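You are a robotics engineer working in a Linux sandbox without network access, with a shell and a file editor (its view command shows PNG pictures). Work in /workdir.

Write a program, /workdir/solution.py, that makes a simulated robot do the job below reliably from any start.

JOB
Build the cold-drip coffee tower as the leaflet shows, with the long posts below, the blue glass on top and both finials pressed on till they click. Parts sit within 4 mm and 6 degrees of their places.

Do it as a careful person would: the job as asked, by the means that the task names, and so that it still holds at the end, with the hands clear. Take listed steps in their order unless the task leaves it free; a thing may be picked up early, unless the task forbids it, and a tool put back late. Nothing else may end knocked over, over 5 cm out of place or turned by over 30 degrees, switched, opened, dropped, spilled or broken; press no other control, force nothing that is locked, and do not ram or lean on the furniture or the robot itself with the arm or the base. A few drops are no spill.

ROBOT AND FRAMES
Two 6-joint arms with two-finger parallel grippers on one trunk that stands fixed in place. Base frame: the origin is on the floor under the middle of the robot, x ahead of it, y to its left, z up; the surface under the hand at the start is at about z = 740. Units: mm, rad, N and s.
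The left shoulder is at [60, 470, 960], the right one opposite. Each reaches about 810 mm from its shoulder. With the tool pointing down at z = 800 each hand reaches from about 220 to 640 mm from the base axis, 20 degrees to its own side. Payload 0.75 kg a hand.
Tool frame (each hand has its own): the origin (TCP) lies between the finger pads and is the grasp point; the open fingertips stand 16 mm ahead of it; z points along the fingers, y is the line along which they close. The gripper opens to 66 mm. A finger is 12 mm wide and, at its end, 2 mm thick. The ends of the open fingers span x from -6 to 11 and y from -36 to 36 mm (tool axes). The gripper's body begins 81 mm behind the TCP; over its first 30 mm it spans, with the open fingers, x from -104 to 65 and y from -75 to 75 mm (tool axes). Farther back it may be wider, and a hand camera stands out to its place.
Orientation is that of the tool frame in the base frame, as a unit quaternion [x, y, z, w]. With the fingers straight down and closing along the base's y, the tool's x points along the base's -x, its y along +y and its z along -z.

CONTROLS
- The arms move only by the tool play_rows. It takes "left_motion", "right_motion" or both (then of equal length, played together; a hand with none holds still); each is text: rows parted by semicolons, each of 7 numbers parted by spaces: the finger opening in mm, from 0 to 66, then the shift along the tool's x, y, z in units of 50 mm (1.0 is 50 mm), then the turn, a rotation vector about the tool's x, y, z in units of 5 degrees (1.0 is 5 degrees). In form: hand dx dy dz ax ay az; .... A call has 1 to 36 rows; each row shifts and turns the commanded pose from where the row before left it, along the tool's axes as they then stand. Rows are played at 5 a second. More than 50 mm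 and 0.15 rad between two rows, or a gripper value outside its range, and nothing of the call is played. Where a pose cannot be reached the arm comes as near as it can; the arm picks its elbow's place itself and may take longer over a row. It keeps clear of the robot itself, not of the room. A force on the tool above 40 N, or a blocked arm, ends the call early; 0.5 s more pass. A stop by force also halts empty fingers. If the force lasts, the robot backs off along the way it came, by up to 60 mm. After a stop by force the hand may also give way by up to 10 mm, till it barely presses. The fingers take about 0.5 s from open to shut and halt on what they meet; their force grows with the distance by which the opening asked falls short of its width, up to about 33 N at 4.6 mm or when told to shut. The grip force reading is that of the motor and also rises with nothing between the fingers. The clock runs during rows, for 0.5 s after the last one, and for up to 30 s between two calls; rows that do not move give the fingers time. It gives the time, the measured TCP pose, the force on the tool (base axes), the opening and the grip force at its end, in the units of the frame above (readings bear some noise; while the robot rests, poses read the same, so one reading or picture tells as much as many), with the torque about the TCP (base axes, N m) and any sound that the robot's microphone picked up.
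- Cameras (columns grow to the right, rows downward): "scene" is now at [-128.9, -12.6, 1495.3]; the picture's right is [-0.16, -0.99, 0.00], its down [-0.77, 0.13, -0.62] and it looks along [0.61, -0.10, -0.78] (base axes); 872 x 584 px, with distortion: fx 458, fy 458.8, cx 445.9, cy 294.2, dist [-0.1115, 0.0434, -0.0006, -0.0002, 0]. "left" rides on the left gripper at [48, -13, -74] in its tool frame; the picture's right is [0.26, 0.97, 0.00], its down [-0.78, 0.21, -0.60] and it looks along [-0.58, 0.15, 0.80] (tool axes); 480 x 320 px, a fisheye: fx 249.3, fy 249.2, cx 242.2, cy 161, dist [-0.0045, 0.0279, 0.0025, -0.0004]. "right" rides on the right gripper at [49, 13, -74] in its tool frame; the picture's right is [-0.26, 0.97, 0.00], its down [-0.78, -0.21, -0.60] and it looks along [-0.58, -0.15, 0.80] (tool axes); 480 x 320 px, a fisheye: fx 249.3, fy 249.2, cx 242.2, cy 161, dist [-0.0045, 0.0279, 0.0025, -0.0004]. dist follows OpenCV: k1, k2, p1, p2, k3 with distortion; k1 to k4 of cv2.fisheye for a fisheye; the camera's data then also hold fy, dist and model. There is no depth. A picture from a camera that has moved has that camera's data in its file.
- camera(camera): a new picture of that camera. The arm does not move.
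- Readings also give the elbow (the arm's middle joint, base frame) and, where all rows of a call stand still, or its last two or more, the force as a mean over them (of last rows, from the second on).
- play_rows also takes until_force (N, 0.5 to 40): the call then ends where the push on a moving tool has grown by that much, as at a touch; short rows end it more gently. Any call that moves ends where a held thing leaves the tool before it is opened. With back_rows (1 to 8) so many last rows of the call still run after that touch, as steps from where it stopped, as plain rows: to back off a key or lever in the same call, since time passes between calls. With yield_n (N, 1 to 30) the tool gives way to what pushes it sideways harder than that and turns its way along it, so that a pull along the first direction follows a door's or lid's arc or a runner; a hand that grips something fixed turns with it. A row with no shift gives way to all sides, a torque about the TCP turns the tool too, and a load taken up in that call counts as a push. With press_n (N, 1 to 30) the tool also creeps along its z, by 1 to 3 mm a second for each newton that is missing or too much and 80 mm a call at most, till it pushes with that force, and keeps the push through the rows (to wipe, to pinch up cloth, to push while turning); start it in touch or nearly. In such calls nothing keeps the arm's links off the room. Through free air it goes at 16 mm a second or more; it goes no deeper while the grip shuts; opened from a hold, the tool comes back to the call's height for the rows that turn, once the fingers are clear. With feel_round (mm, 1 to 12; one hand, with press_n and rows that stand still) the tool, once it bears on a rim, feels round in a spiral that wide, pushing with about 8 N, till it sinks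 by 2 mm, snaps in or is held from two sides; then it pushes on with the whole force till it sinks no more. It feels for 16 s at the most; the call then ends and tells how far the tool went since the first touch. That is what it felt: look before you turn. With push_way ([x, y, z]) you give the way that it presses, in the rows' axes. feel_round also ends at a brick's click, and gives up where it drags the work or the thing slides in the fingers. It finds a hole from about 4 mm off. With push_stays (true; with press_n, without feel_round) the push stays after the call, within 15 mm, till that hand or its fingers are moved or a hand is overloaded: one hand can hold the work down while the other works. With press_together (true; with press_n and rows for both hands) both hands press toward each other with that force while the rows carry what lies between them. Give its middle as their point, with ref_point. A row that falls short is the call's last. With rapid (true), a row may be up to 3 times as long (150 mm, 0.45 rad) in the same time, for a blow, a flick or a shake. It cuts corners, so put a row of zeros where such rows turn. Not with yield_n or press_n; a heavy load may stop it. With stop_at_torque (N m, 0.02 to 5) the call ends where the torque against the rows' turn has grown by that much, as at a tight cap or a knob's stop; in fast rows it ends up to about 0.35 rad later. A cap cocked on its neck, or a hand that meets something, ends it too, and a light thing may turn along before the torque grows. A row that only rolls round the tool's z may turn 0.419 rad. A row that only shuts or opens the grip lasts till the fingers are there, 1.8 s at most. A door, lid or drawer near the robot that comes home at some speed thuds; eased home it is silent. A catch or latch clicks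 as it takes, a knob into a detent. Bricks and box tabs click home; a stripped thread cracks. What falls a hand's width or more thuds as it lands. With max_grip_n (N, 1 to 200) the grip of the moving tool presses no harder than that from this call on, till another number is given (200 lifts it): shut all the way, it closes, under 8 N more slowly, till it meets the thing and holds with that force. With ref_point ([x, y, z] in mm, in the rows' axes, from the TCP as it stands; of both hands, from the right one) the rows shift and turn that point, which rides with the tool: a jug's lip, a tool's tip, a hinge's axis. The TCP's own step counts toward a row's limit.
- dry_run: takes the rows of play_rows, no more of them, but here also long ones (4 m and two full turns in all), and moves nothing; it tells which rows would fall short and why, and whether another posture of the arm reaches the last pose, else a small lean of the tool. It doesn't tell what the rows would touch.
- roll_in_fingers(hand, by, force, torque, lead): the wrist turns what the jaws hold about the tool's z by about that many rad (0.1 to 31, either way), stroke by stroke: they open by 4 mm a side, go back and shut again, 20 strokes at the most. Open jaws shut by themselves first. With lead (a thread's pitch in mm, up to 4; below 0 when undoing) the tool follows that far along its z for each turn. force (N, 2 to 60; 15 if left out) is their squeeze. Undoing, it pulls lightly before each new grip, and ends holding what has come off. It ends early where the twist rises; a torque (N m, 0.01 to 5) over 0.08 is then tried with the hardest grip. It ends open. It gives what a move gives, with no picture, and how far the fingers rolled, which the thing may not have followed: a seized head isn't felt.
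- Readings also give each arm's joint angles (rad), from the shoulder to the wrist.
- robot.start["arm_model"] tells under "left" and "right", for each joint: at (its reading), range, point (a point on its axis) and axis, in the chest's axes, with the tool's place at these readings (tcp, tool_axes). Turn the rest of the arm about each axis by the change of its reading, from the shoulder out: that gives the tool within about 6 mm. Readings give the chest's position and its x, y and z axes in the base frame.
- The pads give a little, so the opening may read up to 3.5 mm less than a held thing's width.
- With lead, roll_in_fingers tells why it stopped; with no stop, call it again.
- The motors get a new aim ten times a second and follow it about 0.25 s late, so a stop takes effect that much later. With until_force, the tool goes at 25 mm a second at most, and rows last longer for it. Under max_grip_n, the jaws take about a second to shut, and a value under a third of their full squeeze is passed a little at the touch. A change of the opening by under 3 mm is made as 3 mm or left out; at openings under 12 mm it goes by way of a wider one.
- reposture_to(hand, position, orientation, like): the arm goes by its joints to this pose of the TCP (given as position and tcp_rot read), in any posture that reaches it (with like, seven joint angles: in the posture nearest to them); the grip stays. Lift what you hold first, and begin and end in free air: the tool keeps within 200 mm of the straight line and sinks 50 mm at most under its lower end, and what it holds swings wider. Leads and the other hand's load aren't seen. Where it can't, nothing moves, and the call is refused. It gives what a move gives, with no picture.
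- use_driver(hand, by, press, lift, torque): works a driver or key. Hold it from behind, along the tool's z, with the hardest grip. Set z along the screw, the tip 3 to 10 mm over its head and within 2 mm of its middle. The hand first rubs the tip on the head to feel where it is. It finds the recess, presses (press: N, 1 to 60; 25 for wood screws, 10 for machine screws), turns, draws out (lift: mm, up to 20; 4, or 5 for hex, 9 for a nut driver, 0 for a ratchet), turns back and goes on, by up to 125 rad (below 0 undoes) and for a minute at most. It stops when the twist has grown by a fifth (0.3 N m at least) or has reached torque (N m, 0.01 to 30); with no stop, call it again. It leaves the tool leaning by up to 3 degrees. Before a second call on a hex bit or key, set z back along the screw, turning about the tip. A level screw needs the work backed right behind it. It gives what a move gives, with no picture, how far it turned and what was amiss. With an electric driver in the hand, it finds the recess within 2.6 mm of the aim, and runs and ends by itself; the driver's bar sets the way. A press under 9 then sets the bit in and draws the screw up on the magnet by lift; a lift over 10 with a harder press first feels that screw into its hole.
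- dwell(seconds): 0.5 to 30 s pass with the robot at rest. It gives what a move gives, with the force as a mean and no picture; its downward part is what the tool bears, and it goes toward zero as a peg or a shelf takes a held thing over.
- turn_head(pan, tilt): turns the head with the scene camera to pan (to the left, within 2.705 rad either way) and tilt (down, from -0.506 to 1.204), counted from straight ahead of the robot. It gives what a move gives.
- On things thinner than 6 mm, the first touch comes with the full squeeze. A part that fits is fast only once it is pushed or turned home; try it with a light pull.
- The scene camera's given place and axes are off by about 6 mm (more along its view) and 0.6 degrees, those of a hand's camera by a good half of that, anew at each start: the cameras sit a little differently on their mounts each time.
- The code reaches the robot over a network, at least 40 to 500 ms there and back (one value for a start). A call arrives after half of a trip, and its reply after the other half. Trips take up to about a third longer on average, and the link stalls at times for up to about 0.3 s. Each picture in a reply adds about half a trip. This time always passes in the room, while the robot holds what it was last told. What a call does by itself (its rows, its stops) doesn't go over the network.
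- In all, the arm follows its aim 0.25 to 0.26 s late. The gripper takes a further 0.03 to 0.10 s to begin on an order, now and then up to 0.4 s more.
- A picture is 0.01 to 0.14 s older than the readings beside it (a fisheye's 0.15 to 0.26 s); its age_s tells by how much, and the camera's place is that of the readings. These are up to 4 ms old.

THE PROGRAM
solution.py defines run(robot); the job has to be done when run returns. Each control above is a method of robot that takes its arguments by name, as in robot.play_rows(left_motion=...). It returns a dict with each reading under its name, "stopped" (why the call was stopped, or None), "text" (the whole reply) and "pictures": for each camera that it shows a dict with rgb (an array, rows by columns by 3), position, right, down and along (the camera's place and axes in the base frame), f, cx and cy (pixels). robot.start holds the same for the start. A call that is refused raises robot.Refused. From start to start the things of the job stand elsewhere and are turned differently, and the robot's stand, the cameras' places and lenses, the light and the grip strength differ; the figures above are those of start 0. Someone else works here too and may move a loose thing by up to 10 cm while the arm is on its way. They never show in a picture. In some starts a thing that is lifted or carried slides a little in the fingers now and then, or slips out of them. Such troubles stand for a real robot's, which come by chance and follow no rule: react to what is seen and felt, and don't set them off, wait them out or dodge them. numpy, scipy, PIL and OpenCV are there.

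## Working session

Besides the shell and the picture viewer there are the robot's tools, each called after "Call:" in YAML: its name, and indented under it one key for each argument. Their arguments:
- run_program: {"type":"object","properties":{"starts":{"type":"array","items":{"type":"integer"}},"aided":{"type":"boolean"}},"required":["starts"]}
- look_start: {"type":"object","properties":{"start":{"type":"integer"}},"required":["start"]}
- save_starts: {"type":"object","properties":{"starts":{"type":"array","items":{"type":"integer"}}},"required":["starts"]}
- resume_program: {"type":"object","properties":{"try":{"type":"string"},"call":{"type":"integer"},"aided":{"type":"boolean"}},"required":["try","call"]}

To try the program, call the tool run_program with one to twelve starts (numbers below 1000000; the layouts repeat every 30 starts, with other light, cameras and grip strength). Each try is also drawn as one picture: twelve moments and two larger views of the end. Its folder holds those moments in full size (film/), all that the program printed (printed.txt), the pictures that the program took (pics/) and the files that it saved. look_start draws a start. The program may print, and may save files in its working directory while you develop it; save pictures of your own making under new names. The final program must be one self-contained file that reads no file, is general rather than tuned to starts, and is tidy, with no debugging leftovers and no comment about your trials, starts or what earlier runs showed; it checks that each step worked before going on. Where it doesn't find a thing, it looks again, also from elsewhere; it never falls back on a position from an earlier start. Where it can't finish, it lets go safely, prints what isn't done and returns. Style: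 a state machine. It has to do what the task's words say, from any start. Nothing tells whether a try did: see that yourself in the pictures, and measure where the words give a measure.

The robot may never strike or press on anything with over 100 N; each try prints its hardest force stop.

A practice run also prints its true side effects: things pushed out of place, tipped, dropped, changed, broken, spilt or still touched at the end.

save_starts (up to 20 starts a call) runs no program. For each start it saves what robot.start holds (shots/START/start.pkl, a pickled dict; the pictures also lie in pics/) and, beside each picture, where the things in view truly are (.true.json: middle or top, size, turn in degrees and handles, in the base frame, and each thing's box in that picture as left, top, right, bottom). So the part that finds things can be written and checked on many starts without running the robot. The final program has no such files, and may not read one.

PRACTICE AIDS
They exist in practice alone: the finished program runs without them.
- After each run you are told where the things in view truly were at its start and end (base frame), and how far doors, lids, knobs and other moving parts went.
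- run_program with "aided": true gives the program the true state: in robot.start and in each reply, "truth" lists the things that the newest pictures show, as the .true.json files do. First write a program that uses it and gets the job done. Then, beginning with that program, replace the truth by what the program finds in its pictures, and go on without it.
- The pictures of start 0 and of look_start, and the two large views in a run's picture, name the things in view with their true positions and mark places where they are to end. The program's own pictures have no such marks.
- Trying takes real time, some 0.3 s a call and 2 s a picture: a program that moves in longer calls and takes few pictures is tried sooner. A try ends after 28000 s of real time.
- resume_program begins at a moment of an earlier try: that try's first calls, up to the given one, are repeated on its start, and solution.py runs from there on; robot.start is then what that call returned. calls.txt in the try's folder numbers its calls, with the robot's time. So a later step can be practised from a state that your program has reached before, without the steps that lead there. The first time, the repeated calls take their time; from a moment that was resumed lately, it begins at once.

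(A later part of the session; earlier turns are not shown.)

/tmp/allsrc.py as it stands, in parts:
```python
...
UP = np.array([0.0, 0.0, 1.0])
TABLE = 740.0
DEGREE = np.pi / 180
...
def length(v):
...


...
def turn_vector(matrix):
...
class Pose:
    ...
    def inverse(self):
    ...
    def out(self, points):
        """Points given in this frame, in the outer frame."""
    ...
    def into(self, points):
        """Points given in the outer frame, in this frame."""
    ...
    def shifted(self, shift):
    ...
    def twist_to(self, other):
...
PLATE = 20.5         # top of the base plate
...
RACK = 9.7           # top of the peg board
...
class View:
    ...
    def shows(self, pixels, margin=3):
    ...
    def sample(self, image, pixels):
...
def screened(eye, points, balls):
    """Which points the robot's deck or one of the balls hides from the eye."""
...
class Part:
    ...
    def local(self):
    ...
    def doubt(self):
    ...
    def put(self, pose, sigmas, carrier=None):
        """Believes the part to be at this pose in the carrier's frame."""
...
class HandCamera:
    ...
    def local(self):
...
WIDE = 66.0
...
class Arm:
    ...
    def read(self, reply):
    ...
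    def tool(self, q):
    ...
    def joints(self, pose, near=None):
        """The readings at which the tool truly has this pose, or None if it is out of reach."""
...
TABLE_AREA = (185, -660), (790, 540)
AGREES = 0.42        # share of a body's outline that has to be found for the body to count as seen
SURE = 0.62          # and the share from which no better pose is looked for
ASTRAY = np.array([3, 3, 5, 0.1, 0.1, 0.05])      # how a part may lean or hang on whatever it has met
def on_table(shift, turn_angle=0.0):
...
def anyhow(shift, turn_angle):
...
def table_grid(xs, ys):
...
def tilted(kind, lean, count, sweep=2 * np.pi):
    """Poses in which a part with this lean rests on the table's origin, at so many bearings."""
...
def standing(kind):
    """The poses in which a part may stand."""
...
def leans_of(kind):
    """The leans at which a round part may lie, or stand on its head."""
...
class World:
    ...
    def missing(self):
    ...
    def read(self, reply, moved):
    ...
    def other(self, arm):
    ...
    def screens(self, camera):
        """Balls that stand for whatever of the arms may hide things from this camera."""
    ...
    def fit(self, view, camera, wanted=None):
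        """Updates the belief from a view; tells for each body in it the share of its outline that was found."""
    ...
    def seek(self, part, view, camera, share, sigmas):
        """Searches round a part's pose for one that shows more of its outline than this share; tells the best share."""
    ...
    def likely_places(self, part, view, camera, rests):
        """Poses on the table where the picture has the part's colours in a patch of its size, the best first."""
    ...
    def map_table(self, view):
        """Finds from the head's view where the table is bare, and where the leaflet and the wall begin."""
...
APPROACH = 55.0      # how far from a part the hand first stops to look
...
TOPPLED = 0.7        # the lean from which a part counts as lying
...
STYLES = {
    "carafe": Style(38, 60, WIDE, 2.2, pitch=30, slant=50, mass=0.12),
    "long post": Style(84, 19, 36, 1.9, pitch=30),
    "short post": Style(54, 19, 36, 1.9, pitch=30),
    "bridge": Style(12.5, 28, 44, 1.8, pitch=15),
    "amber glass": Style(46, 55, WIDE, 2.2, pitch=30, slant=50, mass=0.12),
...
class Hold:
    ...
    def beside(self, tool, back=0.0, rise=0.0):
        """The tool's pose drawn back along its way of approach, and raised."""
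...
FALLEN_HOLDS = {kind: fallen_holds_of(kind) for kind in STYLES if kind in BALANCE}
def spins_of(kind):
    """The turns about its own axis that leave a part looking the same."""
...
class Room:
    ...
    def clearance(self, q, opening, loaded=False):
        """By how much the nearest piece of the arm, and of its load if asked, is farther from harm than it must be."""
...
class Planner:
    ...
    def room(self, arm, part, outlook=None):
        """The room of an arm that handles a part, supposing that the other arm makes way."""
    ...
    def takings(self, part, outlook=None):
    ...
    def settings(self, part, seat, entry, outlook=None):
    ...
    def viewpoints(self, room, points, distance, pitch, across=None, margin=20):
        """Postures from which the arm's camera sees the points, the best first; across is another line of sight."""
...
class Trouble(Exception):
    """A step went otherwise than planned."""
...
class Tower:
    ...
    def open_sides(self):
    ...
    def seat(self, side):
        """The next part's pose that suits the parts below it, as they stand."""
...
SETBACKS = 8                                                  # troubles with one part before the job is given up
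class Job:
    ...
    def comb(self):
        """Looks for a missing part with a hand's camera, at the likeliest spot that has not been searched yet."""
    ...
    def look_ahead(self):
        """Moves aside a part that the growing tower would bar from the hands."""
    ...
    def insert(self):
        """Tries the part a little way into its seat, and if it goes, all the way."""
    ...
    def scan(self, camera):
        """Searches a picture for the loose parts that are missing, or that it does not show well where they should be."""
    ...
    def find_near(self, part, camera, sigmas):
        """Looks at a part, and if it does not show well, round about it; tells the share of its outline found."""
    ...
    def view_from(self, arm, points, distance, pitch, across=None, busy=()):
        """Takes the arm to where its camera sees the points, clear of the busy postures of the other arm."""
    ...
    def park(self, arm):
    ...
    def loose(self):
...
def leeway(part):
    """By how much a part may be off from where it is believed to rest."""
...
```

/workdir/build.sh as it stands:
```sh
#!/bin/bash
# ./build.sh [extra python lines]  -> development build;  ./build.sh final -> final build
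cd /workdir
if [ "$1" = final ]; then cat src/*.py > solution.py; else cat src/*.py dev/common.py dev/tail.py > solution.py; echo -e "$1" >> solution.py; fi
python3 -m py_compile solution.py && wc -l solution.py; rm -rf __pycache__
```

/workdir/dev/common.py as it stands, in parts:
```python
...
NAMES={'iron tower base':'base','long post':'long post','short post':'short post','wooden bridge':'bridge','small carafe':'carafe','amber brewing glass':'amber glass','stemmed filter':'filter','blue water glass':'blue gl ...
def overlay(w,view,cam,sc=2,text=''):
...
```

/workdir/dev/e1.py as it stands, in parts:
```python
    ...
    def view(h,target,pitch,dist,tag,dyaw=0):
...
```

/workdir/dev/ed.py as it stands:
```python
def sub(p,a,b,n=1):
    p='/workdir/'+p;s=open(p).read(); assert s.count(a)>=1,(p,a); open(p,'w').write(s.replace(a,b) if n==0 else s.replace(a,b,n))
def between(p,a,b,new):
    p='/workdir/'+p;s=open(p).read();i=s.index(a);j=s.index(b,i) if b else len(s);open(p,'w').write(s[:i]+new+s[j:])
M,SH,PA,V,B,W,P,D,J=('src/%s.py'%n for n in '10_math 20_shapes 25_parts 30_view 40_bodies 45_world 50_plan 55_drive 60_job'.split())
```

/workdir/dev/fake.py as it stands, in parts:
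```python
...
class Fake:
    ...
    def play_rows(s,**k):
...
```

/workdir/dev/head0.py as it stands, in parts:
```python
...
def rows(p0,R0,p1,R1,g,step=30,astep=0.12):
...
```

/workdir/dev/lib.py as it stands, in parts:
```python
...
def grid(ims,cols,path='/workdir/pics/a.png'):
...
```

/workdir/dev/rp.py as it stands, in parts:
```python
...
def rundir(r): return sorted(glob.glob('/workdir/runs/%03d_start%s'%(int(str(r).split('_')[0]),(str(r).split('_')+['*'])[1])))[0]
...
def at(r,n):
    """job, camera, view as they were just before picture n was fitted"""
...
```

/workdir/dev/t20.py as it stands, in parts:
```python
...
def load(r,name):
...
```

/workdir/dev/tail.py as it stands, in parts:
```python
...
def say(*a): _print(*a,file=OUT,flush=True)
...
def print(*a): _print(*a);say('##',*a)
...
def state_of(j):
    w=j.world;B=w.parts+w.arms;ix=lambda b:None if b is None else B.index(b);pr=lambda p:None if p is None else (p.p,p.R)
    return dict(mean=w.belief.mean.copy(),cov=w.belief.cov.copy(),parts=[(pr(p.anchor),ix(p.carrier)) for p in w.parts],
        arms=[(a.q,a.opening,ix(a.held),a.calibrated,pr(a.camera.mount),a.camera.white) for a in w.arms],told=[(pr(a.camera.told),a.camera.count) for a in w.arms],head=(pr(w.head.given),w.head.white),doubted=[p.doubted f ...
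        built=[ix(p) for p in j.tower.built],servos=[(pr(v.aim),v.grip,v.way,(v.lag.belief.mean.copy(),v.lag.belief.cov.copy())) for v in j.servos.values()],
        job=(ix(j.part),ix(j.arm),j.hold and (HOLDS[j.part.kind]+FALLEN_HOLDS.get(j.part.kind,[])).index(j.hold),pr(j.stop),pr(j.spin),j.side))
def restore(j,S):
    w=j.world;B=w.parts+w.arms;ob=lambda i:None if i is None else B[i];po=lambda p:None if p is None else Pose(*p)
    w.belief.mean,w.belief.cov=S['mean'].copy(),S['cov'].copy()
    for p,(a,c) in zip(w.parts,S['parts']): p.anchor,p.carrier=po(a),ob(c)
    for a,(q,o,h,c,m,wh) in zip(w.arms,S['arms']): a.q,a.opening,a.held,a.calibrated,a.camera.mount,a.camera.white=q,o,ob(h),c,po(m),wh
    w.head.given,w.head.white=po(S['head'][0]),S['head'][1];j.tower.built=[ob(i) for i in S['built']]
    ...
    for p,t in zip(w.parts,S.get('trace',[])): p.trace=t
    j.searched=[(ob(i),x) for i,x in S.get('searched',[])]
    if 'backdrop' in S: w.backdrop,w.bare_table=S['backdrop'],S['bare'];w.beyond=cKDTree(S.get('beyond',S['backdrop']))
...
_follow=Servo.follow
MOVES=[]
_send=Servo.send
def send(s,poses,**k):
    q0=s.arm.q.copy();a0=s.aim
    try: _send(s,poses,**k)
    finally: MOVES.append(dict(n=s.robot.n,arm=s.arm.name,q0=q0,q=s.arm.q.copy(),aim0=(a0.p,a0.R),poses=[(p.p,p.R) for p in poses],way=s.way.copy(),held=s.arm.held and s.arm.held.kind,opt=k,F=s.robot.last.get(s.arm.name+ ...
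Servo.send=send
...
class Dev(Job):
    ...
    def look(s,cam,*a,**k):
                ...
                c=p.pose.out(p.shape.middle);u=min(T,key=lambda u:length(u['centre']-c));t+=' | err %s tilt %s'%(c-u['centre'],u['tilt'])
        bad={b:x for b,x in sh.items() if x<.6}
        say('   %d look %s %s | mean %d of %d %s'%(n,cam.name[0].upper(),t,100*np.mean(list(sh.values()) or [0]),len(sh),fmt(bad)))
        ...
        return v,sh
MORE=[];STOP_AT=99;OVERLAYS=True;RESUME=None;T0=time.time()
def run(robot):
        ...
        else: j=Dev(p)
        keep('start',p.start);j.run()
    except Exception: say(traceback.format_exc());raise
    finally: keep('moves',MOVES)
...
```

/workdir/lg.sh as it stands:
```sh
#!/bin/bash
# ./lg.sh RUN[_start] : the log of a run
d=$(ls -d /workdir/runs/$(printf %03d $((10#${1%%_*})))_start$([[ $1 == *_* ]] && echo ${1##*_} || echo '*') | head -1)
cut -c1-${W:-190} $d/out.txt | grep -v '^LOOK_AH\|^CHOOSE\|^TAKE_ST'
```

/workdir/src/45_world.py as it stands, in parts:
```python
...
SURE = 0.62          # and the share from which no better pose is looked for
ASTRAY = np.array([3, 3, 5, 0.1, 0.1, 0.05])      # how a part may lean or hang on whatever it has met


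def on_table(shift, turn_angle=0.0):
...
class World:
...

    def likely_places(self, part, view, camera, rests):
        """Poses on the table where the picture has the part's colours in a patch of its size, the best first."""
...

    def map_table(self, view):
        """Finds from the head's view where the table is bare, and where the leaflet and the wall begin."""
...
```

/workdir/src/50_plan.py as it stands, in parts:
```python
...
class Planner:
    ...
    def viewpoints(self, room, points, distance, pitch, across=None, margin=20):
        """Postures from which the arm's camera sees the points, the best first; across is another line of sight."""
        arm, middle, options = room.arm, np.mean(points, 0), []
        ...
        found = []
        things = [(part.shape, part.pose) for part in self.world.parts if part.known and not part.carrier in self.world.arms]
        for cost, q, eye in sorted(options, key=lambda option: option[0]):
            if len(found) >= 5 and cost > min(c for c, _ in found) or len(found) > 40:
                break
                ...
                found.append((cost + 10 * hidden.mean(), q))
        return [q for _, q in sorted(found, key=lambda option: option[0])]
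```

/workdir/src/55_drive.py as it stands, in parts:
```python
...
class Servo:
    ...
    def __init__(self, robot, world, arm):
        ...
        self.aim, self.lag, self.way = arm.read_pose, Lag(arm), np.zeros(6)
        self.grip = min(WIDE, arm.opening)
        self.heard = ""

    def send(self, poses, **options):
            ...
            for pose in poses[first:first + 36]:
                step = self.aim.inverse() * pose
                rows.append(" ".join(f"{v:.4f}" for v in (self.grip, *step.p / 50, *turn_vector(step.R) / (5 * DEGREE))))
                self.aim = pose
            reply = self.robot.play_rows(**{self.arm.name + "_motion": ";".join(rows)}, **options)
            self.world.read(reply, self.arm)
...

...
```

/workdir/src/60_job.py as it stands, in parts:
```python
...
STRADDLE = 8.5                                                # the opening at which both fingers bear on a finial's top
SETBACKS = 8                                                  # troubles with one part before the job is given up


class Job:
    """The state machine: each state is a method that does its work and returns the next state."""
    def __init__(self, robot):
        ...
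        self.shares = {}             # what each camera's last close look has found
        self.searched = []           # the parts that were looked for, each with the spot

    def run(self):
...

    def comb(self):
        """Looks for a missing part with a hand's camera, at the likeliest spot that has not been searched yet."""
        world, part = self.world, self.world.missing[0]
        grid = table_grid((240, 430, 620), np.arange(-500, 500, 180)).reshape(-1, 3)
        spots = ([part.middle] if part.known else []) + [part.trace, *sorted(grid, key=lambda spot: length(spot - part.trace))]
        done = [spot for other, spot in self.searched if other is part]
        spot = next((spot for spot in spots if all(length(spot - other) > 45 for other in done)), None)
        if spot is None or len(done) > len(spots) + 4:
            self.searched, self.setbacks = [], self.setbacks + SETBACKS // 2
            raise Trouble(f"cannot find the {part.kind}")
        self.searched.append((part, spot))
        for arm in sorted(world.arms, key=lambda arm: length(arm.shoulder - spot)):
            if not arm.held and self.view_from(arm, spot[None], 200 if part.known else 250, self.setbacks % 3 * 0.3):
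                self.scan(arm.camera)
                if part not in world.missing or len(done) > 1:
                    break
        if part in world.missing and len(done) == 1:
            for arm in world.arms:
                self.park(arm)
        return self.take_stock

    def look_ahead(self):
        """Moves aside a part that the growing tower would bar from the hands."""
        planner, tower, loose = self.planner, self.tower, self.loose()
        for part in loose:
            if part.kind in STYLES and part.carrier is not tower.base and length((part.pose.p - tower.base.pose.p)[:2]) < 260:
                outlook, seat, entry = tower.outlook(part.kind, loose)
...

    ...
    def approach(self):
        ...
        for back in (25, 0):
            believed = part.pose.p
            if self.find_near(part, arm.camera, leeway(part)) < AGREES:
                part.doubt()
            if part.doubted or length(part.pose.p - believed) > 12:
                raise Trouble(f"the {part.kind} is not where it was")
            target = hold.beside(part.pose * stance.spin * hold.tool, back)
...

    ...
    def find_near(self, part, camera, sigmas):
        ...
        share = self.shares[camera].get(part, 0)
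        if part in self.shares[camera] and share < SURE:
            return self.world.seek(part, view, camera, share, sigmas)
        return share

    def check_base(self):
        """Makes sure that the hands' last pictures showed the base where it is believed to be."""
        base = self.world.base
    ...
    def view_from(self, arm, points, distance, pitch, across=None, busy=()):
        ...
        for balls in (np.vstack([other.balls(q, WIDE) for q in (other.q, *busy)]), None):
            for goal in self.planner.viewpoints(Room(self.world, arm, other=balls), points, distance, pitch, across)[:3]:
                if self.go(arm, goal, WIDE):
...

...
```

View /workdir/runs/037_start1/film.png

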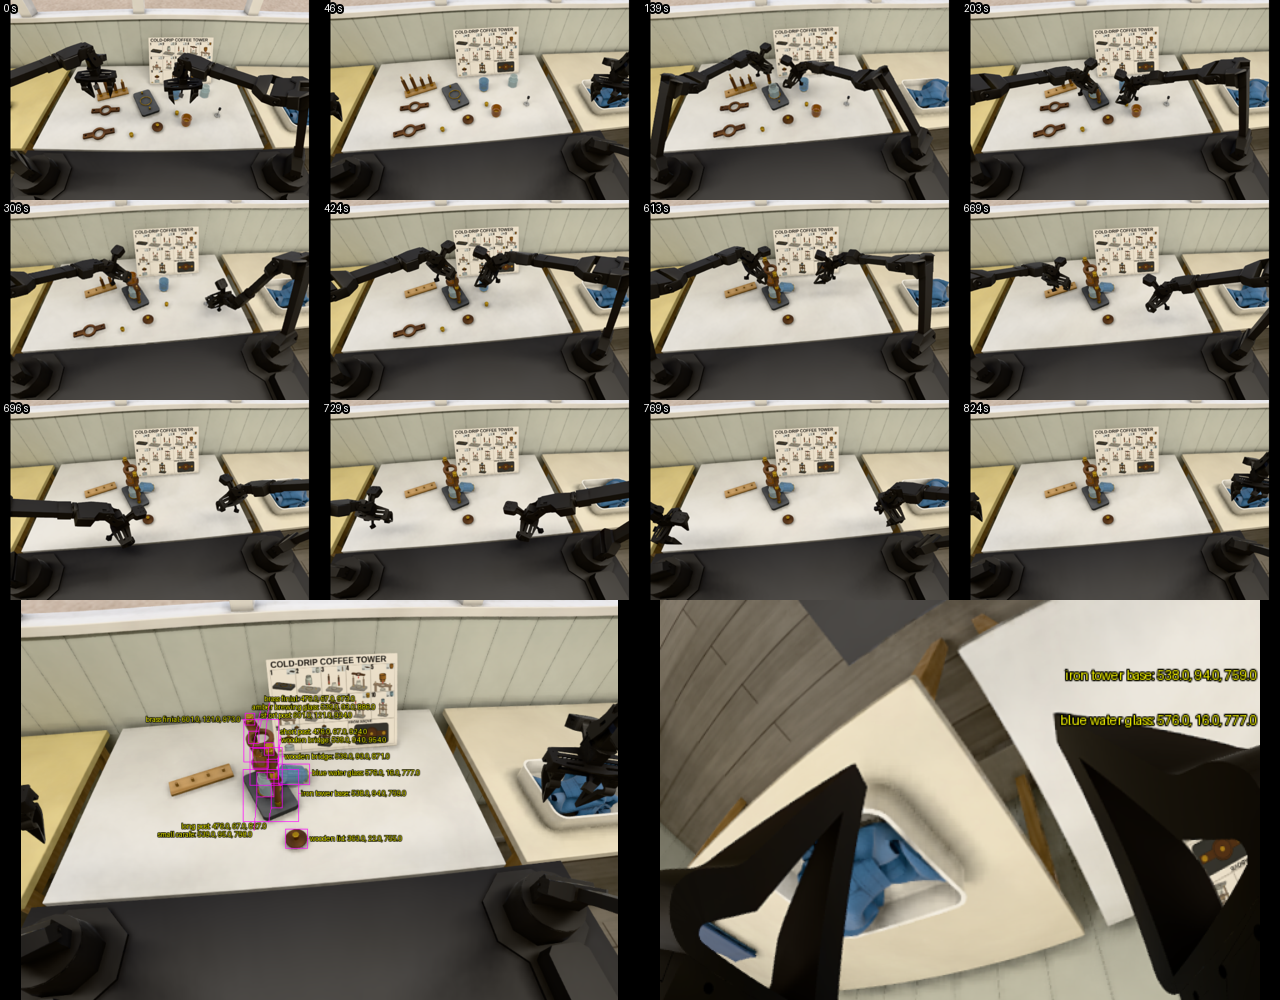

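```bash
cd /workdir && python3 ov.py 37_1 3 0.55 334 339 344 347 353 365; cat ov.py; cat crop.py
```

```text
import sys,glob,cv2,numpy as np
# ov.py run cols scale n1 n2 ...   (rN = raw picture)
d=sorted(glob.glob('/workdir/runs/%03d_start%s'%(int(sys.argv[1].split('_')[0]),(sys.argv[1].split('_')+['*'])[1])))[0];cols=int(sys.argv[2]);sc=float(sys.argv[3]);ims=[]
for n in sys.argv[4:]:
    if n[0]=='r':
        f=[f for f in sorted(glob.glob(d+'/pics/*.png')) if '/000_' not in f][::-1][[int(f[-7:-4]) for f in sorted(glob.glob(d+'/dump/v*.pkl'))][::-1].index(int(n[1:]))];im=cv2.imread(f)
        if 'scene' not in f: im=cv2.resize((255*(im[::-1,::-1]/255.)**.8).astype(np.uint8),None,fx=2,fy=2,interpolation=cv2.INTER_CUBIC)
    elif n[0]=='f': im=cv2.imread(sorted(glob.glob(d+'/film/*'))[int(n[1:])])
    else: im=cv2.imread(d+'/ov/%03d.jpg'%int(n))
    ims.append(cv2.resize(im,(int(960*sc),int(640*sc)),interpolation=cv2.INTER_AREA))
while len(ims)%cols: ims.append(ims[0]*0)
cv2.imwrite('/workdir/pics/a.png',np.vstack([np.hstack(ims[i:i+cols]) for i in range(0,len(ims),cols)]))
import sys;sys.path.insert(0,'/workdir/dev')
from rp import *
# crop.py run kind n1 n2 ... : magnified crops round a part after the fit, raw beside overlay
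def crop(w,v,c,p,S=420,raw=False):
    px=v.pixels(p.pose.out(p.shape.points));lo,hi=px.min(0),px.max(0);m=(lo+hi)/2;h=max(hi-lo)/2+8;sc=S/(2*h)
    A=np.array([[sc,0,S/2-sc*m[0]],[0,sc,S/2-sc*m[1]]]);im=cv2.warpAffine(np.clip(255*(v.rgb[...,::-1]/255)**.65,0,255).astype(np.uint8),A,(S,S),flags=cv2.INTER_CUBIC)
    if not raw:
        o=w.outlines(v,c,[b for b in w.bodies() if b is p or b.kind=='finger'],2.0);res,q=o.search(v,2)
        for i,x in enumerate(o.pixels): cv2.circle(im,tuple(np.rint((A@[*x,1])*4).astype(int)),5,(0,255,0) if abs(res[i])<1.1 and q[i]>.2 else (255,0,255) if q[i]>.2 else (0,0,255),-1,cv2.LINE_AA,2)
    return im if c.name=='scene' else im[::-1,::-1].copy()
if __name__=='__main__':
    ims=[]
    for a in sys.argv[2:]:
        r,n=a.split(':');j,c,v=at(r,int(n));w=j.world;sh=w.fit(v,c)
        p=j.part if j.part and j.part.kind.startswith(sys.argv[1]) else max([p for p in w.parts if p.kind.startswith(sys.argv[1])],key=lambda p:sh.get(p,-1))
        im=np.vstack([crop(w,v,c,p,raw=True),crop(w,v,c,p)]);cv2.putText(im,'%s %d'%(a,100*sh.get(p,-.01)),(3,14),0,.5,(255,0,255),1);ims.append(im)
    cv2.imwrite('/workdir/pics/a.png',np.hstack(ims))
```

View /workdir/pics/a.png

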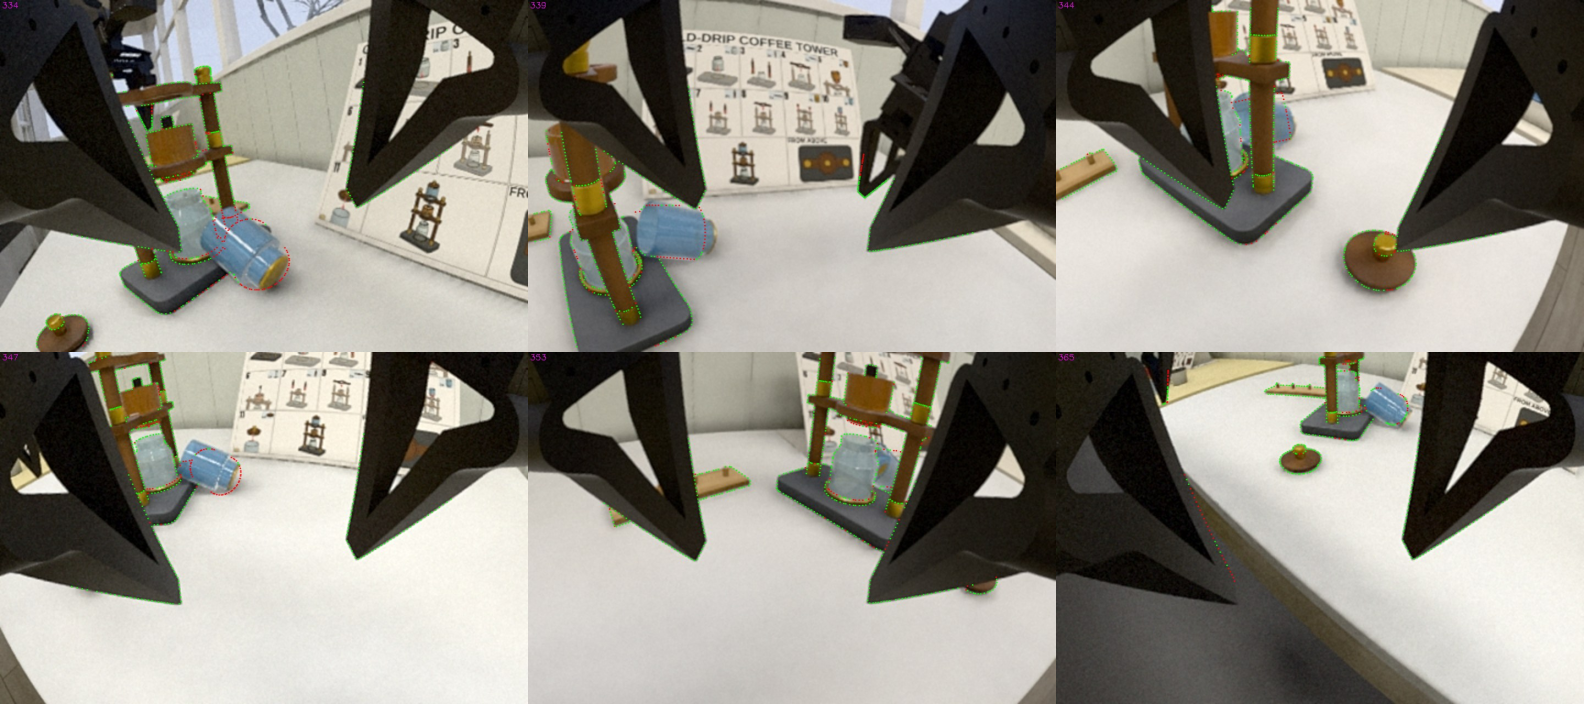

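```bash
cd /workdir && export OMP_NUM_THREADS=1 && cat > /tmp/e.py <<'EOF'
import sys; sys.path.insert(0,'/workdir/dev')
from ed import *
sub(D,'        self.grip = min(WIDE, arm.opening)\n        self.heard','        self.grip = arm.opening\n        self.heard')
sub(D,'''                step = self.aim.inverse() * pose
                rows.append(" ".join(f"{v:.4f}" for v in (self.grip, *step.p / 50, *turn_vector(step.R) / (5 * DEGREE))))
''','''                step = self.aim.inverse() * pose
                row = np.clip(self.grip, 0, WIDE), *step.p / 50, *turn_vector(step.R) / (5 * DEGREE)
                rows.append(" ".join(f"{value:.4f}" for value in row))
''')
between(W,"    def likely_places(","    def map_table(",'''    def likely_places(self, part, view, camera, rests, propped):
        """Poses where the picture has the part's colours in a patch of its size, the best first.

        The part rests on the table or on a plate, or is propped up from the table against something.
        """
        (x0, y0), (x1, y1) = TABLE_AREA
        shape, group = part.shape, self.group(part)
        step = 3.0 if shape.reach < 45 else 5.0
        spots = table_grid(np.arange(x0, x1, step), np.arange(y0, y1, step)).reshape(-1, 3)
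        spots = spots[np.isinf(self.beyond.query(spots, distance_upper_bound=4)[0])] - TABLE * UP
        plates = {plate: top for plate, top in ((self.base, PLATE), (self.board, RACK))
                  if plate.known and part.kind in STYLES and not propped}
        for plate, top in plates.items():
            spots[(np.abs(plate.pose.into(spots)) < plate.shape.high)[:, :2].all(1), 2] = top
        colours = view.odds[..., sorted({stuff for member in group for stuff in member.shape.stuffs})].sum(-1)
        middles = spots + rests[0].out(shape.middle)
        pixels = view.pixels(middles)
        size = shape.reach * view.focal[0] / (1.3 * (view.pose.p[2] - TABLE))
        near, around = (view.sample(cv2.blur(colours, (int(k * size) | 1,) * 2), pixels) for k in (1.2, 4))
        keep = np.flatnonzero(view.shows(pixels, -10) & (near > 0.1))
        keep = keep[~screened(view.pose.p, middles[keep] + 10 * UP, self.screens(camera) * (1, 1, 1, 0.8))]
        taken = cKDTree(np.vstack([self.backdrop] + [other.pose.out(other.shape.skin) for other in self.parts
                                                     if other.known and other not in group and other not in plates]))
        if propped:
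            keep = keep[taken.query(middles[keep])[0] < shape.reach]
        if not len(keep):
            return
        skin = np.vstack([shape.skin] + [rider.local.out(rider.shape.skin) for rider in group[1:]])
        spots, probes, scores = spots[keep], skin[self.random.choice(len(skin), 60)], []
        for rest in rests:
            pixels = view.pixels(spots[:, None] + rest.out(probes))
            scores.append(np.where(view.shows(pixels), view.sample(colours, pixels), 0.3).mean(1) - around[keep])
        scores = np.array(scores)
        while scores.max() > 0.2:
            r, s = np.unravel_index(scores.argmax(), scores.shape)
            pose = rests[r].shifted(spots[s])
            alike = [np.trace(rest.R.T @ pose.R) > 2.5 for rest in rests]
            scores[np.ix_(alike, np.linalg.norm(spots - spots[s], axis=1) < 0.3 * shape.reach + 8)] = 0
            gaps = taken.query(pose.out(skin), distance_upper_bound=20)[0]
            if (gaps < 4).mean() < 0.12 and (gaps.min() < 15 or not propped):
                yield pose

    def find(self, part, view, camera, share, fallen):
        """Searches all of a view for a pose that suits a part clearly better than the believed one, of this share.

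        Tells the share of the pose that is then believed. Leaning poses are tried only if the part may have fallen.
        """
        belief, group, close = self.belief, self.group(part), camera is not self.head
        before = best = belief.mean, belief.cov, part.anchor, part.carrier
        record, natural = max(share + 0.08, 0.6), [0] + leans_of(part.kind) * fallen
        for lean in natural + PROPPED * (len(natural) > 1):
            propped = lean not in natural
            rests = tilted(part.kind, lean, 30 if lean < 3 else 1) if lean else standing(part.kind)
            for pose in islice(self.likely_places(part, view, camera, rests, propped), 6 * (record < 0.92 - 0.1 * propped)):
                belief.mean, belief.cov = before[0].copy(), before[1].copy()
                part.put(pose, on_table(5, 0.12 * (len(rests) > 1)) + ASTRAY * (1 if propped else 0.4 * (lean > 0)))
                shares = self.fit(view, camera, group)
                found, handicap = np.mean(list(shares.values())) if part in shares else 0, 0.04 * (lean > 0) + 0.04 * propped
                if close and fallen and not propped and part.kind in STYLES and 0.35 < found < 0.75:
                    found, handicap = self.seek(part, view, camera, found, 1.5 * ASTRAY), 0.08
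                if found - handicap > record:
                    share, record, best = found, found - handicap, (belief.mean, belief.cov, part.anchor, None)
                if found > 0.85:
                    break
            belief.mean, belief.cov, part.anchor, part.carrier = before
            view.pose = camera.pose
        belief.mean, belief.cov, part.anchor, part.carrier = best
        view.pose = camera.pose
        return share

''')
sub(W,"ASTRAY = np.array([3, 3, 5, 0.1, 0.1, 0.05])      # how a part may lean or hang on whatever it has met\n","ASTRAY = np.array([3, 3, 5, 0.1, 0.1, 0.05])      # how a part may lean or hang on whatever it has met\nPROPPED = [lean * DEGREE for lean in (74, 106, 58, 122)]      # leans at which to look for a part that lies against another\n")
EOF
python3 /tmp/e.py; cat > dev/t24.py <<'EOF'
from rp import *
r,kind=sys.argv[1:3];ims=[]
for n in map(int,sys.argv[3:]):
    j,c,v=at(r,n);w=j.world;p=j.part if j.part.kind.startswith(kind) else [p for p in w.parts if p.kind.startswith(kind)][0]
    p.anchor=p.carrier=None;w.fit(v,c);t0=time.time()
    s=w.find(p,v,c,0,True)
    T=[u for u in j.truth or [] if NAMES.get(u['name'])==p.kind]
    print(n,c.name,'share %.2f'%s,p.known and (p.middle,round(np.degrees(p.pose.lean)),round(np.degrees(np.arctan2(p.pose.R[1,2],p.pose.R[0,2])))),[(u['centre'],u['tilt']) for u in T],'%.1fs'%(time.time()-t0),flush=True)
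    ims.append(cv2.resize(overlay(w,v,c,2,str(n)),(600,400),interpolation=cv2.INTER_AREA))
grid(ims,3)
EOF
cd dev && python3 t24.py 37_1 blue 330 334 335 339 342 344 347 353 365
```

```text
330 scene share 0.95 (array([583.78,  18.98, 777.36]), 69, 103) [([576.0, 16.0, 777.0], 62)] 0.9s
334 right share 0.97 (array([583.87,  20.35, 777.27]), 63, 111) [([576.0, 16.0, 777.0], 62)] 1.8s
335 scene share 0.97 (array([584.4 ,  18.49, 776.53]), 68, 106) [([576.0, 16.0, 777.0], 62)] 0.9s
339 left share 0.98 (array([584.01,  17.67, 777.43]), 60, 119) [([576.0, 16.0, 777.0], 62)] 2.6s
342 scene share 0.92 (array([584.09,  18.39, 777.35]), 69, 102) [([576.0, 16.0, 777.0], 62)] 1.5s
344 left share 0.00 False [([576.0, 16.0, 777.0], 62)] 3.7s
347 right share 0.83 (array([590.97,  26.05, 775.68]), 60, 115) [([576.0, 16.0, 777.0], 62)] 5.6s
353 left share 0.86 (array([587.72,  13.62, 771.94]), 89, 122) [([576.0, 16.0, 777.0], 62)] 1.9s
365 right share 0.85 (array([595.15,  25.19, 775.2 ]), 59, 126) [([576.0, 16.0, 777.0], 62)] 6.2s
```

```bash
cd /workdir && export OMP_NUM_THREADS=1 && cat > /tmp/e.py <<'EOF'
import sys; sys.path.insert(0,'/workdir/dev')
from ed import *
between(J,"    def comb(self):","    def look_ahead(",'''    def comb(self):
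        """Looks for a missing part with a hand's camera: where it seems to be, where it was, then all round."""
        world, part = self.world, self.world.missing[0]
        done = [visit for visit in self.searched if visit.part is part]
        grid = table_grid((240, 430, 620), np.arange(-500, 500, 180)).reshape(-1, 3)
        spots = [(spot, 1) for spot in (part.trace, *sorted(grid, key=lambda spot: length(spot - part.trace)))]
        for spot, limit in ([(part.middle, 3)] if part.known else []) + spots:
            sights = [visit.sight for visit in done if length(visit.spot - spot) < 45]
            if len(sights) < limit and len(done) < len(spots) + 8:
                break
        else:
            self.searched, self.setbacks = [], self.setbacks + SETBACKS // 2
            raise Trouble(f"cannot find the {part.kind}")
        points = spot + min(part.shape.reach, 40) * np.array([(0.5, 0, 0), (-0.5, 0, 0), (0, 0.5, 0), (0, -0.5, 0)])
        aim = points, 200 if limit > 1 else 250, len(sights) * 15 * DEGREE, sights[-1] if sights else None
        arm = min((arm for arm in world.arms if not arm.held), key=lambda arm: min(
            (cost for cost, _ in self.planner.viewpoints(self.planner.room(arm, None), *aim)), default=99))
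        if self.view_from(arm, *aim):
            self.scan(arm.camera)
        self.searched.append(Visit(part, spot, spot - arm.camera.pose.p))
        if not part.known and len(done) < 2:
            for arm in world.arms:
                self.park(arm)
        return self.take_stock

''')
sub(J,"        self.searched = []           # the parts that were looked for, each with the spot\n","        self.searched = []           # the visits paid in search of missing parts\n")
sub(J,"SETBACKS = 8                                                  # troubles with one part before the job is given up\n","SETBACKS = 8                                                  # troubles with one part before the job is given up\n\nVisit = namedtuple(\"Visit\", \"part spot sight\")\n")
sub(J,"for goal in self.planner.viewpoints(","for _, goal in self.planner.viewpoints(")
sub(P,'''        """Postures from which the arm's camera sees the points, the best first; across is another line of sight."""''','''        """Costs and postures for the arm's camera to see the points, the best first; across is another line of sight."""''')
sub(P,"        return [q for _, q in sorted(found, key=lambda option: option[0])]","        return sorted(found, key=lambda option: option[0])")
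sub(P,"        things = [(part.shape, part.pose) for part in self.world.parts if part.known and not part.carrier in self.world.arms]\n","""        things = [(part.shape, part.pose) for part in self.world.parts
                  if part.known and not part.doubted and part.carrier not in self.world.arms]
""")
sub(J,'''            believed = part.pose.p
            if self.find_near(part, arm.camera, leeway(part)) < AGREES:
                part.doubt()
            if part.doubted or length(part.pose.p - believed) > 12:
''','''            believed = part.pose
            if self.find_near(part, arm.camera, leeway(part)) < AGREES:
                part.doubt()
            if part.doubted or (np.abs(believed.twist_to(part.pose)) > anyhow(12, 0.25)).any():
''')
sub(J,'''        if part in self.shares[camera] and share < SURE:
            return self.world.seek(part, view, camera, share, sigmas)
        return share
''','''        if part in self.shares[camera] and share < SURE:
            share = self.world.seek(part, view, camera, share, sigmas)
        if not part.carrier and part.pose.lean > TOPPLED:
            share = self.world.find(part, view, camera, share, fallen=True)
        return share
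''')
T='dev/tail.py'
sub(T,"searched=[(ix(p),x) for p,x in j.searched]","searched=[(ix(v.part),v.spot,v.sight) for v in j.searched]")
sub(T,"j.searched=[(ob(i),x) for i,x in S.get('searched',[])]","j.searched=[Visit(ob(v[0]),v[1],v[-1]) for v in S.get('searched',[])]")
sub(T,"    try: _send(s,poses,**k)\n","""    try:
        d=DROP.get('armed')
        if d and s.arm.held and len(poses)>3 and (d[0]=='carry')==(STATE[0]=='carry') and STATE[0] in('grasp','carry'):
            DROP['armed']=None;i=1+int(d[1]*(min(len(poses),12)-3));p=s.arm.held;w=s.arm.opening
            rows=[];aim=s.aim
            for n,pose in enumerate(poses[:i+2]+poses[i+1:i+2]*2):
                st=aim.inverse()*pose;aim=pose;rows.append(' '.join('%.4f'%v for v in (0 if n<i else min(66,w+12),*st.p/50,*turn_vector(st.R)/(5*DEGREE))))
            r=s.robot.play_rows(**{s.arm.name+'_motion':';'.join(rows)});s.aim=aim;s.world.read(r,s.arm);s.grip=0;_send(s,[aim]*2);s.way*=0
            say('## INJECTED DROP of',p.kind,'from',p.pose.p);DROP['show']=p.kind
            raise Trouble('injected drop')
        _send(s,poses,**k)
""")
sub(T,"MOVES=[]\n","MOVES=[];DROP={};STATE=[''];DROPS={}\n")
sub(T,"            info=''\n","""            info='';STATE[0]=n
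            if n=='grasp' and len(s.tower.built) in DROPS and s.part.kind==s.tower.kind: DROP['armed']=DROPS.pop(len(s.tower.built))
""")
sub(T,"        bad={b:x","""        if DROP.get('show') and cam.name=='scene': kind=DROP.pop('show');say('## rest',[(u['centre'],u['tilt']) for u in s.robot.truth or [] if NAMES.get(u['name'])==kind])
        bad={b:x""")
sub(T,"        keep('start',p.start);j.run()\n","""        if NDROPS and not RESUME:
            R=np.random.default_rng(int(abs(p.start['left_position'][0]*10+p.start['right_position'][1]*1000))+SEED)
            for i in R.choice(DROPSTEPS,NDROPS,replace=False): DROPS[int(i)]=('carry' if R.random()<.7 else 'grasp',R.random())
            say('## drops',DROPS)
        keep('start',p.start);j.run()
""")
sub(T,"MORE=[];STOP_AT=99","NDROPS=0;SEED=0;DROPSTEPS=range(13);MORE=[];STOP_AT=99")
EOF
python3 /tmp/e.py; cat runs/037_start1/calls.txt | sed -n 322,332p | cut -c1-150;  ./build.sh "RESUME=('037_start1','s326_recover')"
```

```text
322 580.9 s play_rows
323 582.6 s play_rows
324 582.8 s camera
325 586.4 s play_rows
326 588.8 s play_rows
327 590.3 s play_rows
328 592.2 s play_rows
329 592.4 s camera
330 593.4 s camera
331 598.7 s play_rows
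332 598.9 s camera
2384 solution.py
```

Call:
resume_program:
  try: "037_start1"
  call: 326
  aided: true

```text
start 1: the program ran to its end; ended at 643 s after 16 calls; force stops 0; side effects: none; picture: runs/038_start1/film.png
truly, at the start (base frame, mm): iron tower base middle [538.0, 94.0, 759.0], turned -157.0 degrees; long post middle [592.0, 385.0, 817.0], turned -71.0 degrees; short post middle [625.0, 291.0, 797.0], turned -71.0 degrees; wooden bridge middle [322.0, 333.0, 746.0], turned 105.0 degrees; long post middle [608.0, 338.0, 817.0], turned -71.0 degrees; short post middle [641.0, 243.0, 797.0], turned -71.0 degrees; wooden bridge middle [481.0, 331.0, 746.0], turned -85.0 degrees; small carafe middle [608.0, -275.0, 778.0], turned -179.0 degrees; amber brewing glass middle [386.0, -134.0, 769.0], turned -14.0 degrees; stemmed filter middle [441.0, -325.0, 774.0], turned 101.0 degrees; blue water glass middle [581.0, -86.0, 780.0], turned -54.0 degrees; wooden lid middle [363.0, 22.0, 755.0], turned 29.0 degrees; brass finial middle [312.0, 157.0, 752.0], turned -140.0 degrees; brass finial middle [455.0, -89.0, 752.0], turned 172.0 degrees; peg board middle [617.0, 314.0, 752.0], turned -71.0 degrees
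truly, at the end (base frame, mm): iron tower base middle [538.0, 94.0, 759.0], turned -157.0 degrees; long post middle [601.0, 121.0, 827.0], turned -95.0 degrees; short post middle [601.0, 121.0, 924.0], turned -85.0 degrees; wooden bridge middle [539.0, 94.0, 954.0], turned 23.0 degrees; long post middle [476.0, 67.0, 827.0], turned -103.0 degrees; short post middle [476.0, 67.0, 924.0], turned -92.0 degrees; wooden bridge middle [539.0, 93.0, 871.0], turned 23.0 degrees; small carafe middle [539.0, 95.0, 798.0], turned -83.0 degrees; amber brewing glass middle [539.0, 93.0, 886.0], turned 16.0 degrees; stemmed filter middle [539.0, 94.0, 895.0], turned 130.0 degrees; blue water glass middle [576.0, 16.0, 777.0], turned -46.0 degrees; wooden lid middle [363.0, 22.0, 755.0], turned 29.0 degrees; brass finial middle [476.0, 67.0, 973.0], turned -92.0 degrees; brass finial middle [601.0, 121.0, 973.0], turned -177.0 degrees
trouble: no way to bring the blue glass to its seat
trouble: no way to bring the blue glass to its seat
trouble: no way to bring the blue glass to its seat
trouble: no way to bring the blue glass to its seat
trouble: no way to bring the blue glass to its seat
trouble: no way to bring the blue glass to its seat
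trouble: no way to bring the blue glass to its seat
trouble: no way to bring the blue glass to its seat
not done: blue glass, lid
```

```bash
cd /workdir && export OMP_NUM_THREADS=1 && ./lg.sh 38 | head -20; ls runs/038_start1/dump | head -20; cd dev && cat > t25.py <<'EOF'
from t20 import *
import re
r=sys.argv[1];name=sys.argv[2] if len(sys.argv)>2 else sorted(f for f in os.listdir(rundir(r)+'/dump') if 'choose' in f)[-1][:-4]
j=load(r,name);P=j.planner;w=j.world
pd=lambda h:round(np.degrees(np.arccos(-h.tool.R[2,2])))
for p in j.loose():
    if p.kind==j.tower.kind:
        print(p.kind,p.pose.p,p.middle,'lean',np.degrees(p.pose.lean),'top',np.degrees(np.arctan2(p.pose.R[1,2],p.pose.R[0,2])))
        T=P.takings(p);print('takings',[(a.name,pd(h),round(c,1)) for (a,h),c in T.items()])
        for side in j.tower.open_sides():
            S=P.settings(p,j.tower.seat(side),j.tower.step.entry);print('settings',[(a.name,pd(h),round(c,1)) for (a,h),c in S.items()])
        if p.pose.lean>TOPPLED:
          for a in w.arms:
            room=P.room(a,p)
            for h in FALLEN_HOLDS[p.kind]:
                for sp in spins_of(p.kind):
                    t=p.pose*sp*h.tool
                    if abs(t.R[2,1])<.1 and t.R[2,2]<.2:
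                        q=a.joints(t)
                        if q is None: print(a.name,pd(h),'noIK',t.R[:,2]);continue
                        Q=[q]+[a.joints(h.beside(t,*o),q) for o in ((APPROACH,0),(25,0),(0,25))]
                        print(a.name,pd(h),t.R[:,2],q,[None if x is None else round(room.clearance(x,h.opening)) for x in Q])
EOF
python3 t25.py 38
```

```text
RECOVER [11] call 326 t 0 real 1006 
   328 592s mv R to [ 559.  -26. 1022.] err [ 1.4  0.3 15.4] dq [ -1 -15 -11  12  -2 -15] F [8 6 0] w 66.1 g 0
   329 look R  | mean 90 of 5 
      find blue glass right fallen True was False 0 -> 0 False cpu 0.2
   330 look S  | mean 96 of 14 
      find blue glass scene fallen True was False 0 -> 97 (array([596.8, -16. , 760. ]), 67) cpu 1.7
COMB [11] call 330 t 592 real 1018 
   331 600s mv R to [548. -37. 866.] err [ 3.   1.6 13.1] dq [ -1 -16  -7   0  -2   6] F [-11  -9   0] w 66.1 g 0
   332 look R blue  97 | err [6.8 2.1 1.2] tilt 62 | mean 96 of 12 
      find blue glass right fallen True was [595.8 -15.1 760. ] 97 -> 97 False cpu 0.0
   333 look S blue  93 | err [6.9 2.4 0.9] tilt 62 | mean 93 of 14 
## trouble: no way to bring the blue glass to its seat
RECOVER [11] call 333 t 600 real 1033 
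   334 look S blue  96 | err [7.  2.5 0.8] tilt 62 | mean 94 of 14 
## trouble: no way to bring the blue glass to its seat
RECOVER [11] call 334 t 600 real 1041 
   335 look S blue  96 | err [7.  2.6 0.7] tilt 62 | mean 94 of 14 
## trouble: no way to bring the blue glass to its seat
RECOVER [11] call 335 t 600 real 1050 
   336 look S blue  93 | err [7.  2.6 0.7] tilt 62 | mean 94 of 14 
moves.pkl
s326_recover.pkl
s329_take_stock.pkl
s330_comb.pkl
s332_take_stock.pkl
s333_choose.pkl
s333_look_ahead.pkl
s333_recover.pkl
s333_take_stock.pkl
s334_choose.pkl
s334_look_ahead.pkl
s334_recover.pkl
s334_take_stock.pkl
s335_choose.pkl
s335_look_ahead.pkl
s335_recover.pkl
s335_take_stock.pkl
s336_choose.pkl
s336_look_ahead.pkl
s336_recover.pkl
blue glass [595.95 -14.24 759.12] [583.01  18.83 777.54] lean 62.578818310275445 top 111.3688211182728
takings []
settings [('left', 40, np.float64(0.1)), ('left', 45, np.float64(0.1)), ('left', 30, np.float64(0.2)), ('left', 50, np.float64(0.2)), ('left', 55, np.float64(1.1)), ('right', 60, np.float64(1.6)), ('right', 65, np.float64(1.9)), ('left', 80, np.float64(2.1)), ('left', 60, np.float64(2.2)), ('left', 85, np.float64(2.3)), ('left', 65, np.float64(2.7)), ('right', 70, np.float64(3.0)), ('left', 75, np.float64(3.0)), ('left', 70, np.float64(3.1)), ('right', 75, np.float64(3.9)), ('right', 55, np.float64(4.0)), ('right', 80, np.float64(4.9)), ('right', 85, np.float64(6.0))]
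left 40 [ 0.16 -0.35 -0.92] [0.66 1.18 0.54 0.19 1.07 2.5 ] [-37, -27, -39, -34]
left 40 noIK [ 0.1  -0.38 -0.92]
left 45 noIK [ 0.13 -0.27 -0.95]
left 45 noIK [ 0.06 -0.3  -0.95]
left 50 noIK [ 0.1  -0.19 -0.98]
left 50 noIK [ 0.03 -0.22 -0.97]
left 55 noIK [ 0.07 -0.11 -0.99]
left 55 noIK [-0.01 -0.15 -0.99]
left 60 noIK [ 0.04 -0.03 -1.  ]
left 60 noIK [-0.04 -0.07 -1.  ]
left 65 noIK [ 0.01  0.05 -1.  ]
left 65 noIK [-0.08  0.01 -1.  ]
left 70 noIK [-0.02  0.13 -0.99]
left 70 noIK [-0.11  0.09 -0.99]
left 75 noIK [-0.05  0.21 -0.98]
left 75 noIK [-0.14  0.17 -0.97]
left 80 noIK [-0.08  0.29 -0.95]
left 80 noIK [-0.18  0.25 -0.95]
left 85 noIK [-0.11  0.37 -0.92]
left 85 noIK [-0.21  0.33 -0.92]
left 90 noIK [-0.14  0.44 -0.89]
left 90 noIK [-0.24  0.4  -0.89]
left 95 noIK [-0.17  0.51 -0.84]
left 95 noIK [-0.26  0.47 -0.84]
left 100 noIK [-0.19  0.58 -0.79]
left 100 noIK [-0.29  0.54 -0.79]
left 110 noIK [-0.24  0.7  -0.68]
left 110 noIK [-0.33  0.66 -0.67]
left 120 noIK [-0.28  0.79 -0.54]
left 120 noIK [-0.37  0.76 -0.54]
left 130 noIK [-0.31  0.87 -0.38]
left 130 noIK [-0.39  0.84 -0.38]
left 140 noIK [-0.34  0.92 -0.22]
left 140 noIK [-0.4   0.89 -0.22]
right 40 noIK [ 0.16 -0.35 -0.92]
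right 40 noIK [ 0.1  -0.38 -0.92]
right 45 noIK [ 0.13 -0.27 -0.95]
right 45 noIK [ 0.06 -0.3  -0.95]
right 50 noIK [ 0.1  -0.19 -0.98]
right 50 noIK [ 0.03 -0.22 -0.97]
right 55 noIK [ 0.07 -0.11 -0.99]
right 55 noIK [-0.01 -0.15 -0.99]
right 60 noIK [ 0.04 -0.03 -1.  ]
right 60 noIK [-0.04 -0.07 -1.  ]
right 65 noIK [ 0.01  0.05 -1.  ]
right 65 noIK [-0.08  0.01 -1.  ]
right 70 noIK [-0.02  0.13 -0.99]
right 70 noIK [-0.11  0.09 -0.99]
right 75 noIK [-0.05  0.21 -0.98]
right 75 noIK [-0.14  0.17 -0.97]
right 80 noIK [-0.08  0.29 -0.95]
right 80 noIK [-0.18  0.25 -0.95]
right 85 noIK [-0.11  0.37 -0.92]
right 85 noIK [-0.21  0.33 -0.92]
right 90 noIK [-0.14  0.44 -0.89]
right 90 noIK [-0.24  0.4  -0.89]
right 95 noIK [-0.17  0.51 -0.84]
right 95 noIK [-0.26  0.47 -0.84]
right 100 noIK [-0.19  0.58 -0.79]
right 100 noIK [-0.29  0.54 -0.79]
right 110 noIK [-0.24  0.7  -0.68]
right 110 noIK [-0.33  0.66 -0.67]
right 120 noIK [-0.28  0.79 -0.54]
right 120 noIK [-0.37  0.76 -0.54]
right 130 noIK [-0.31  0.87 -0.38]
right 130 noIK [-0.39  0.84 -0.38]
right 140 noIK [-0.34  0.92 -0.22]
right 140 noIK [-0.4   0.89 -0.22]
```

```bash
cd /workdir && for d in runs/0[23]*; do [ -f $d/out.txt ] || continue; awk -v d=$d '/^APPROACH/{k=$9" "$10} /^GRASP|^CARRY|^ALIGN|^INSERT/{s=$1} /## trouble/ && /left the/ {print d, k, s, substr($0,1,90)}' $d/out.txt; done; ls runs | wc -l; for d in runs/0[23]*; do echo -n "$(basename $d):$(grep -c '^INSPECT' $d/out.txt 2>/dev/null) "; done
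```

```text
runs/036_start13 bridge right CARRY ## trouble: the right arm stopped: stopped in row 4 (right hand): the held thing left the 
runs/036_start15 bridge right GRASP ## trouble: the right arm stopped: stopped in row 5 (right hand): the held thing left the 
runs/037_start1 blue glass CARRY ## trouble: the right arm stopped: stopped in row 6 (right hand): the held thing left the 
57
020_start19:5 021_start0:13 021_start3:13 021_start5:11 021_start8:13 022_start5:0 023_start5:0 024_start5:0 025_start5:0 026_start5:0 027_start5:0 028_start5:0 029_start5:0 030_start5:0 031_start5:0 032_start5:0 033_start5:4 034_start5:1 035_start5:2 036_start1:12 036_start10:13 036_start11:13 036_start12:7 036_start13:13 036_start14:13 036_start15:13 036_start2:13 036_start4:0 036_start6:13 036_start7:13 036_start9:13 037_start1:11 037_start12:13 037_start15:13 037_start4:13 038_start1:0 
```

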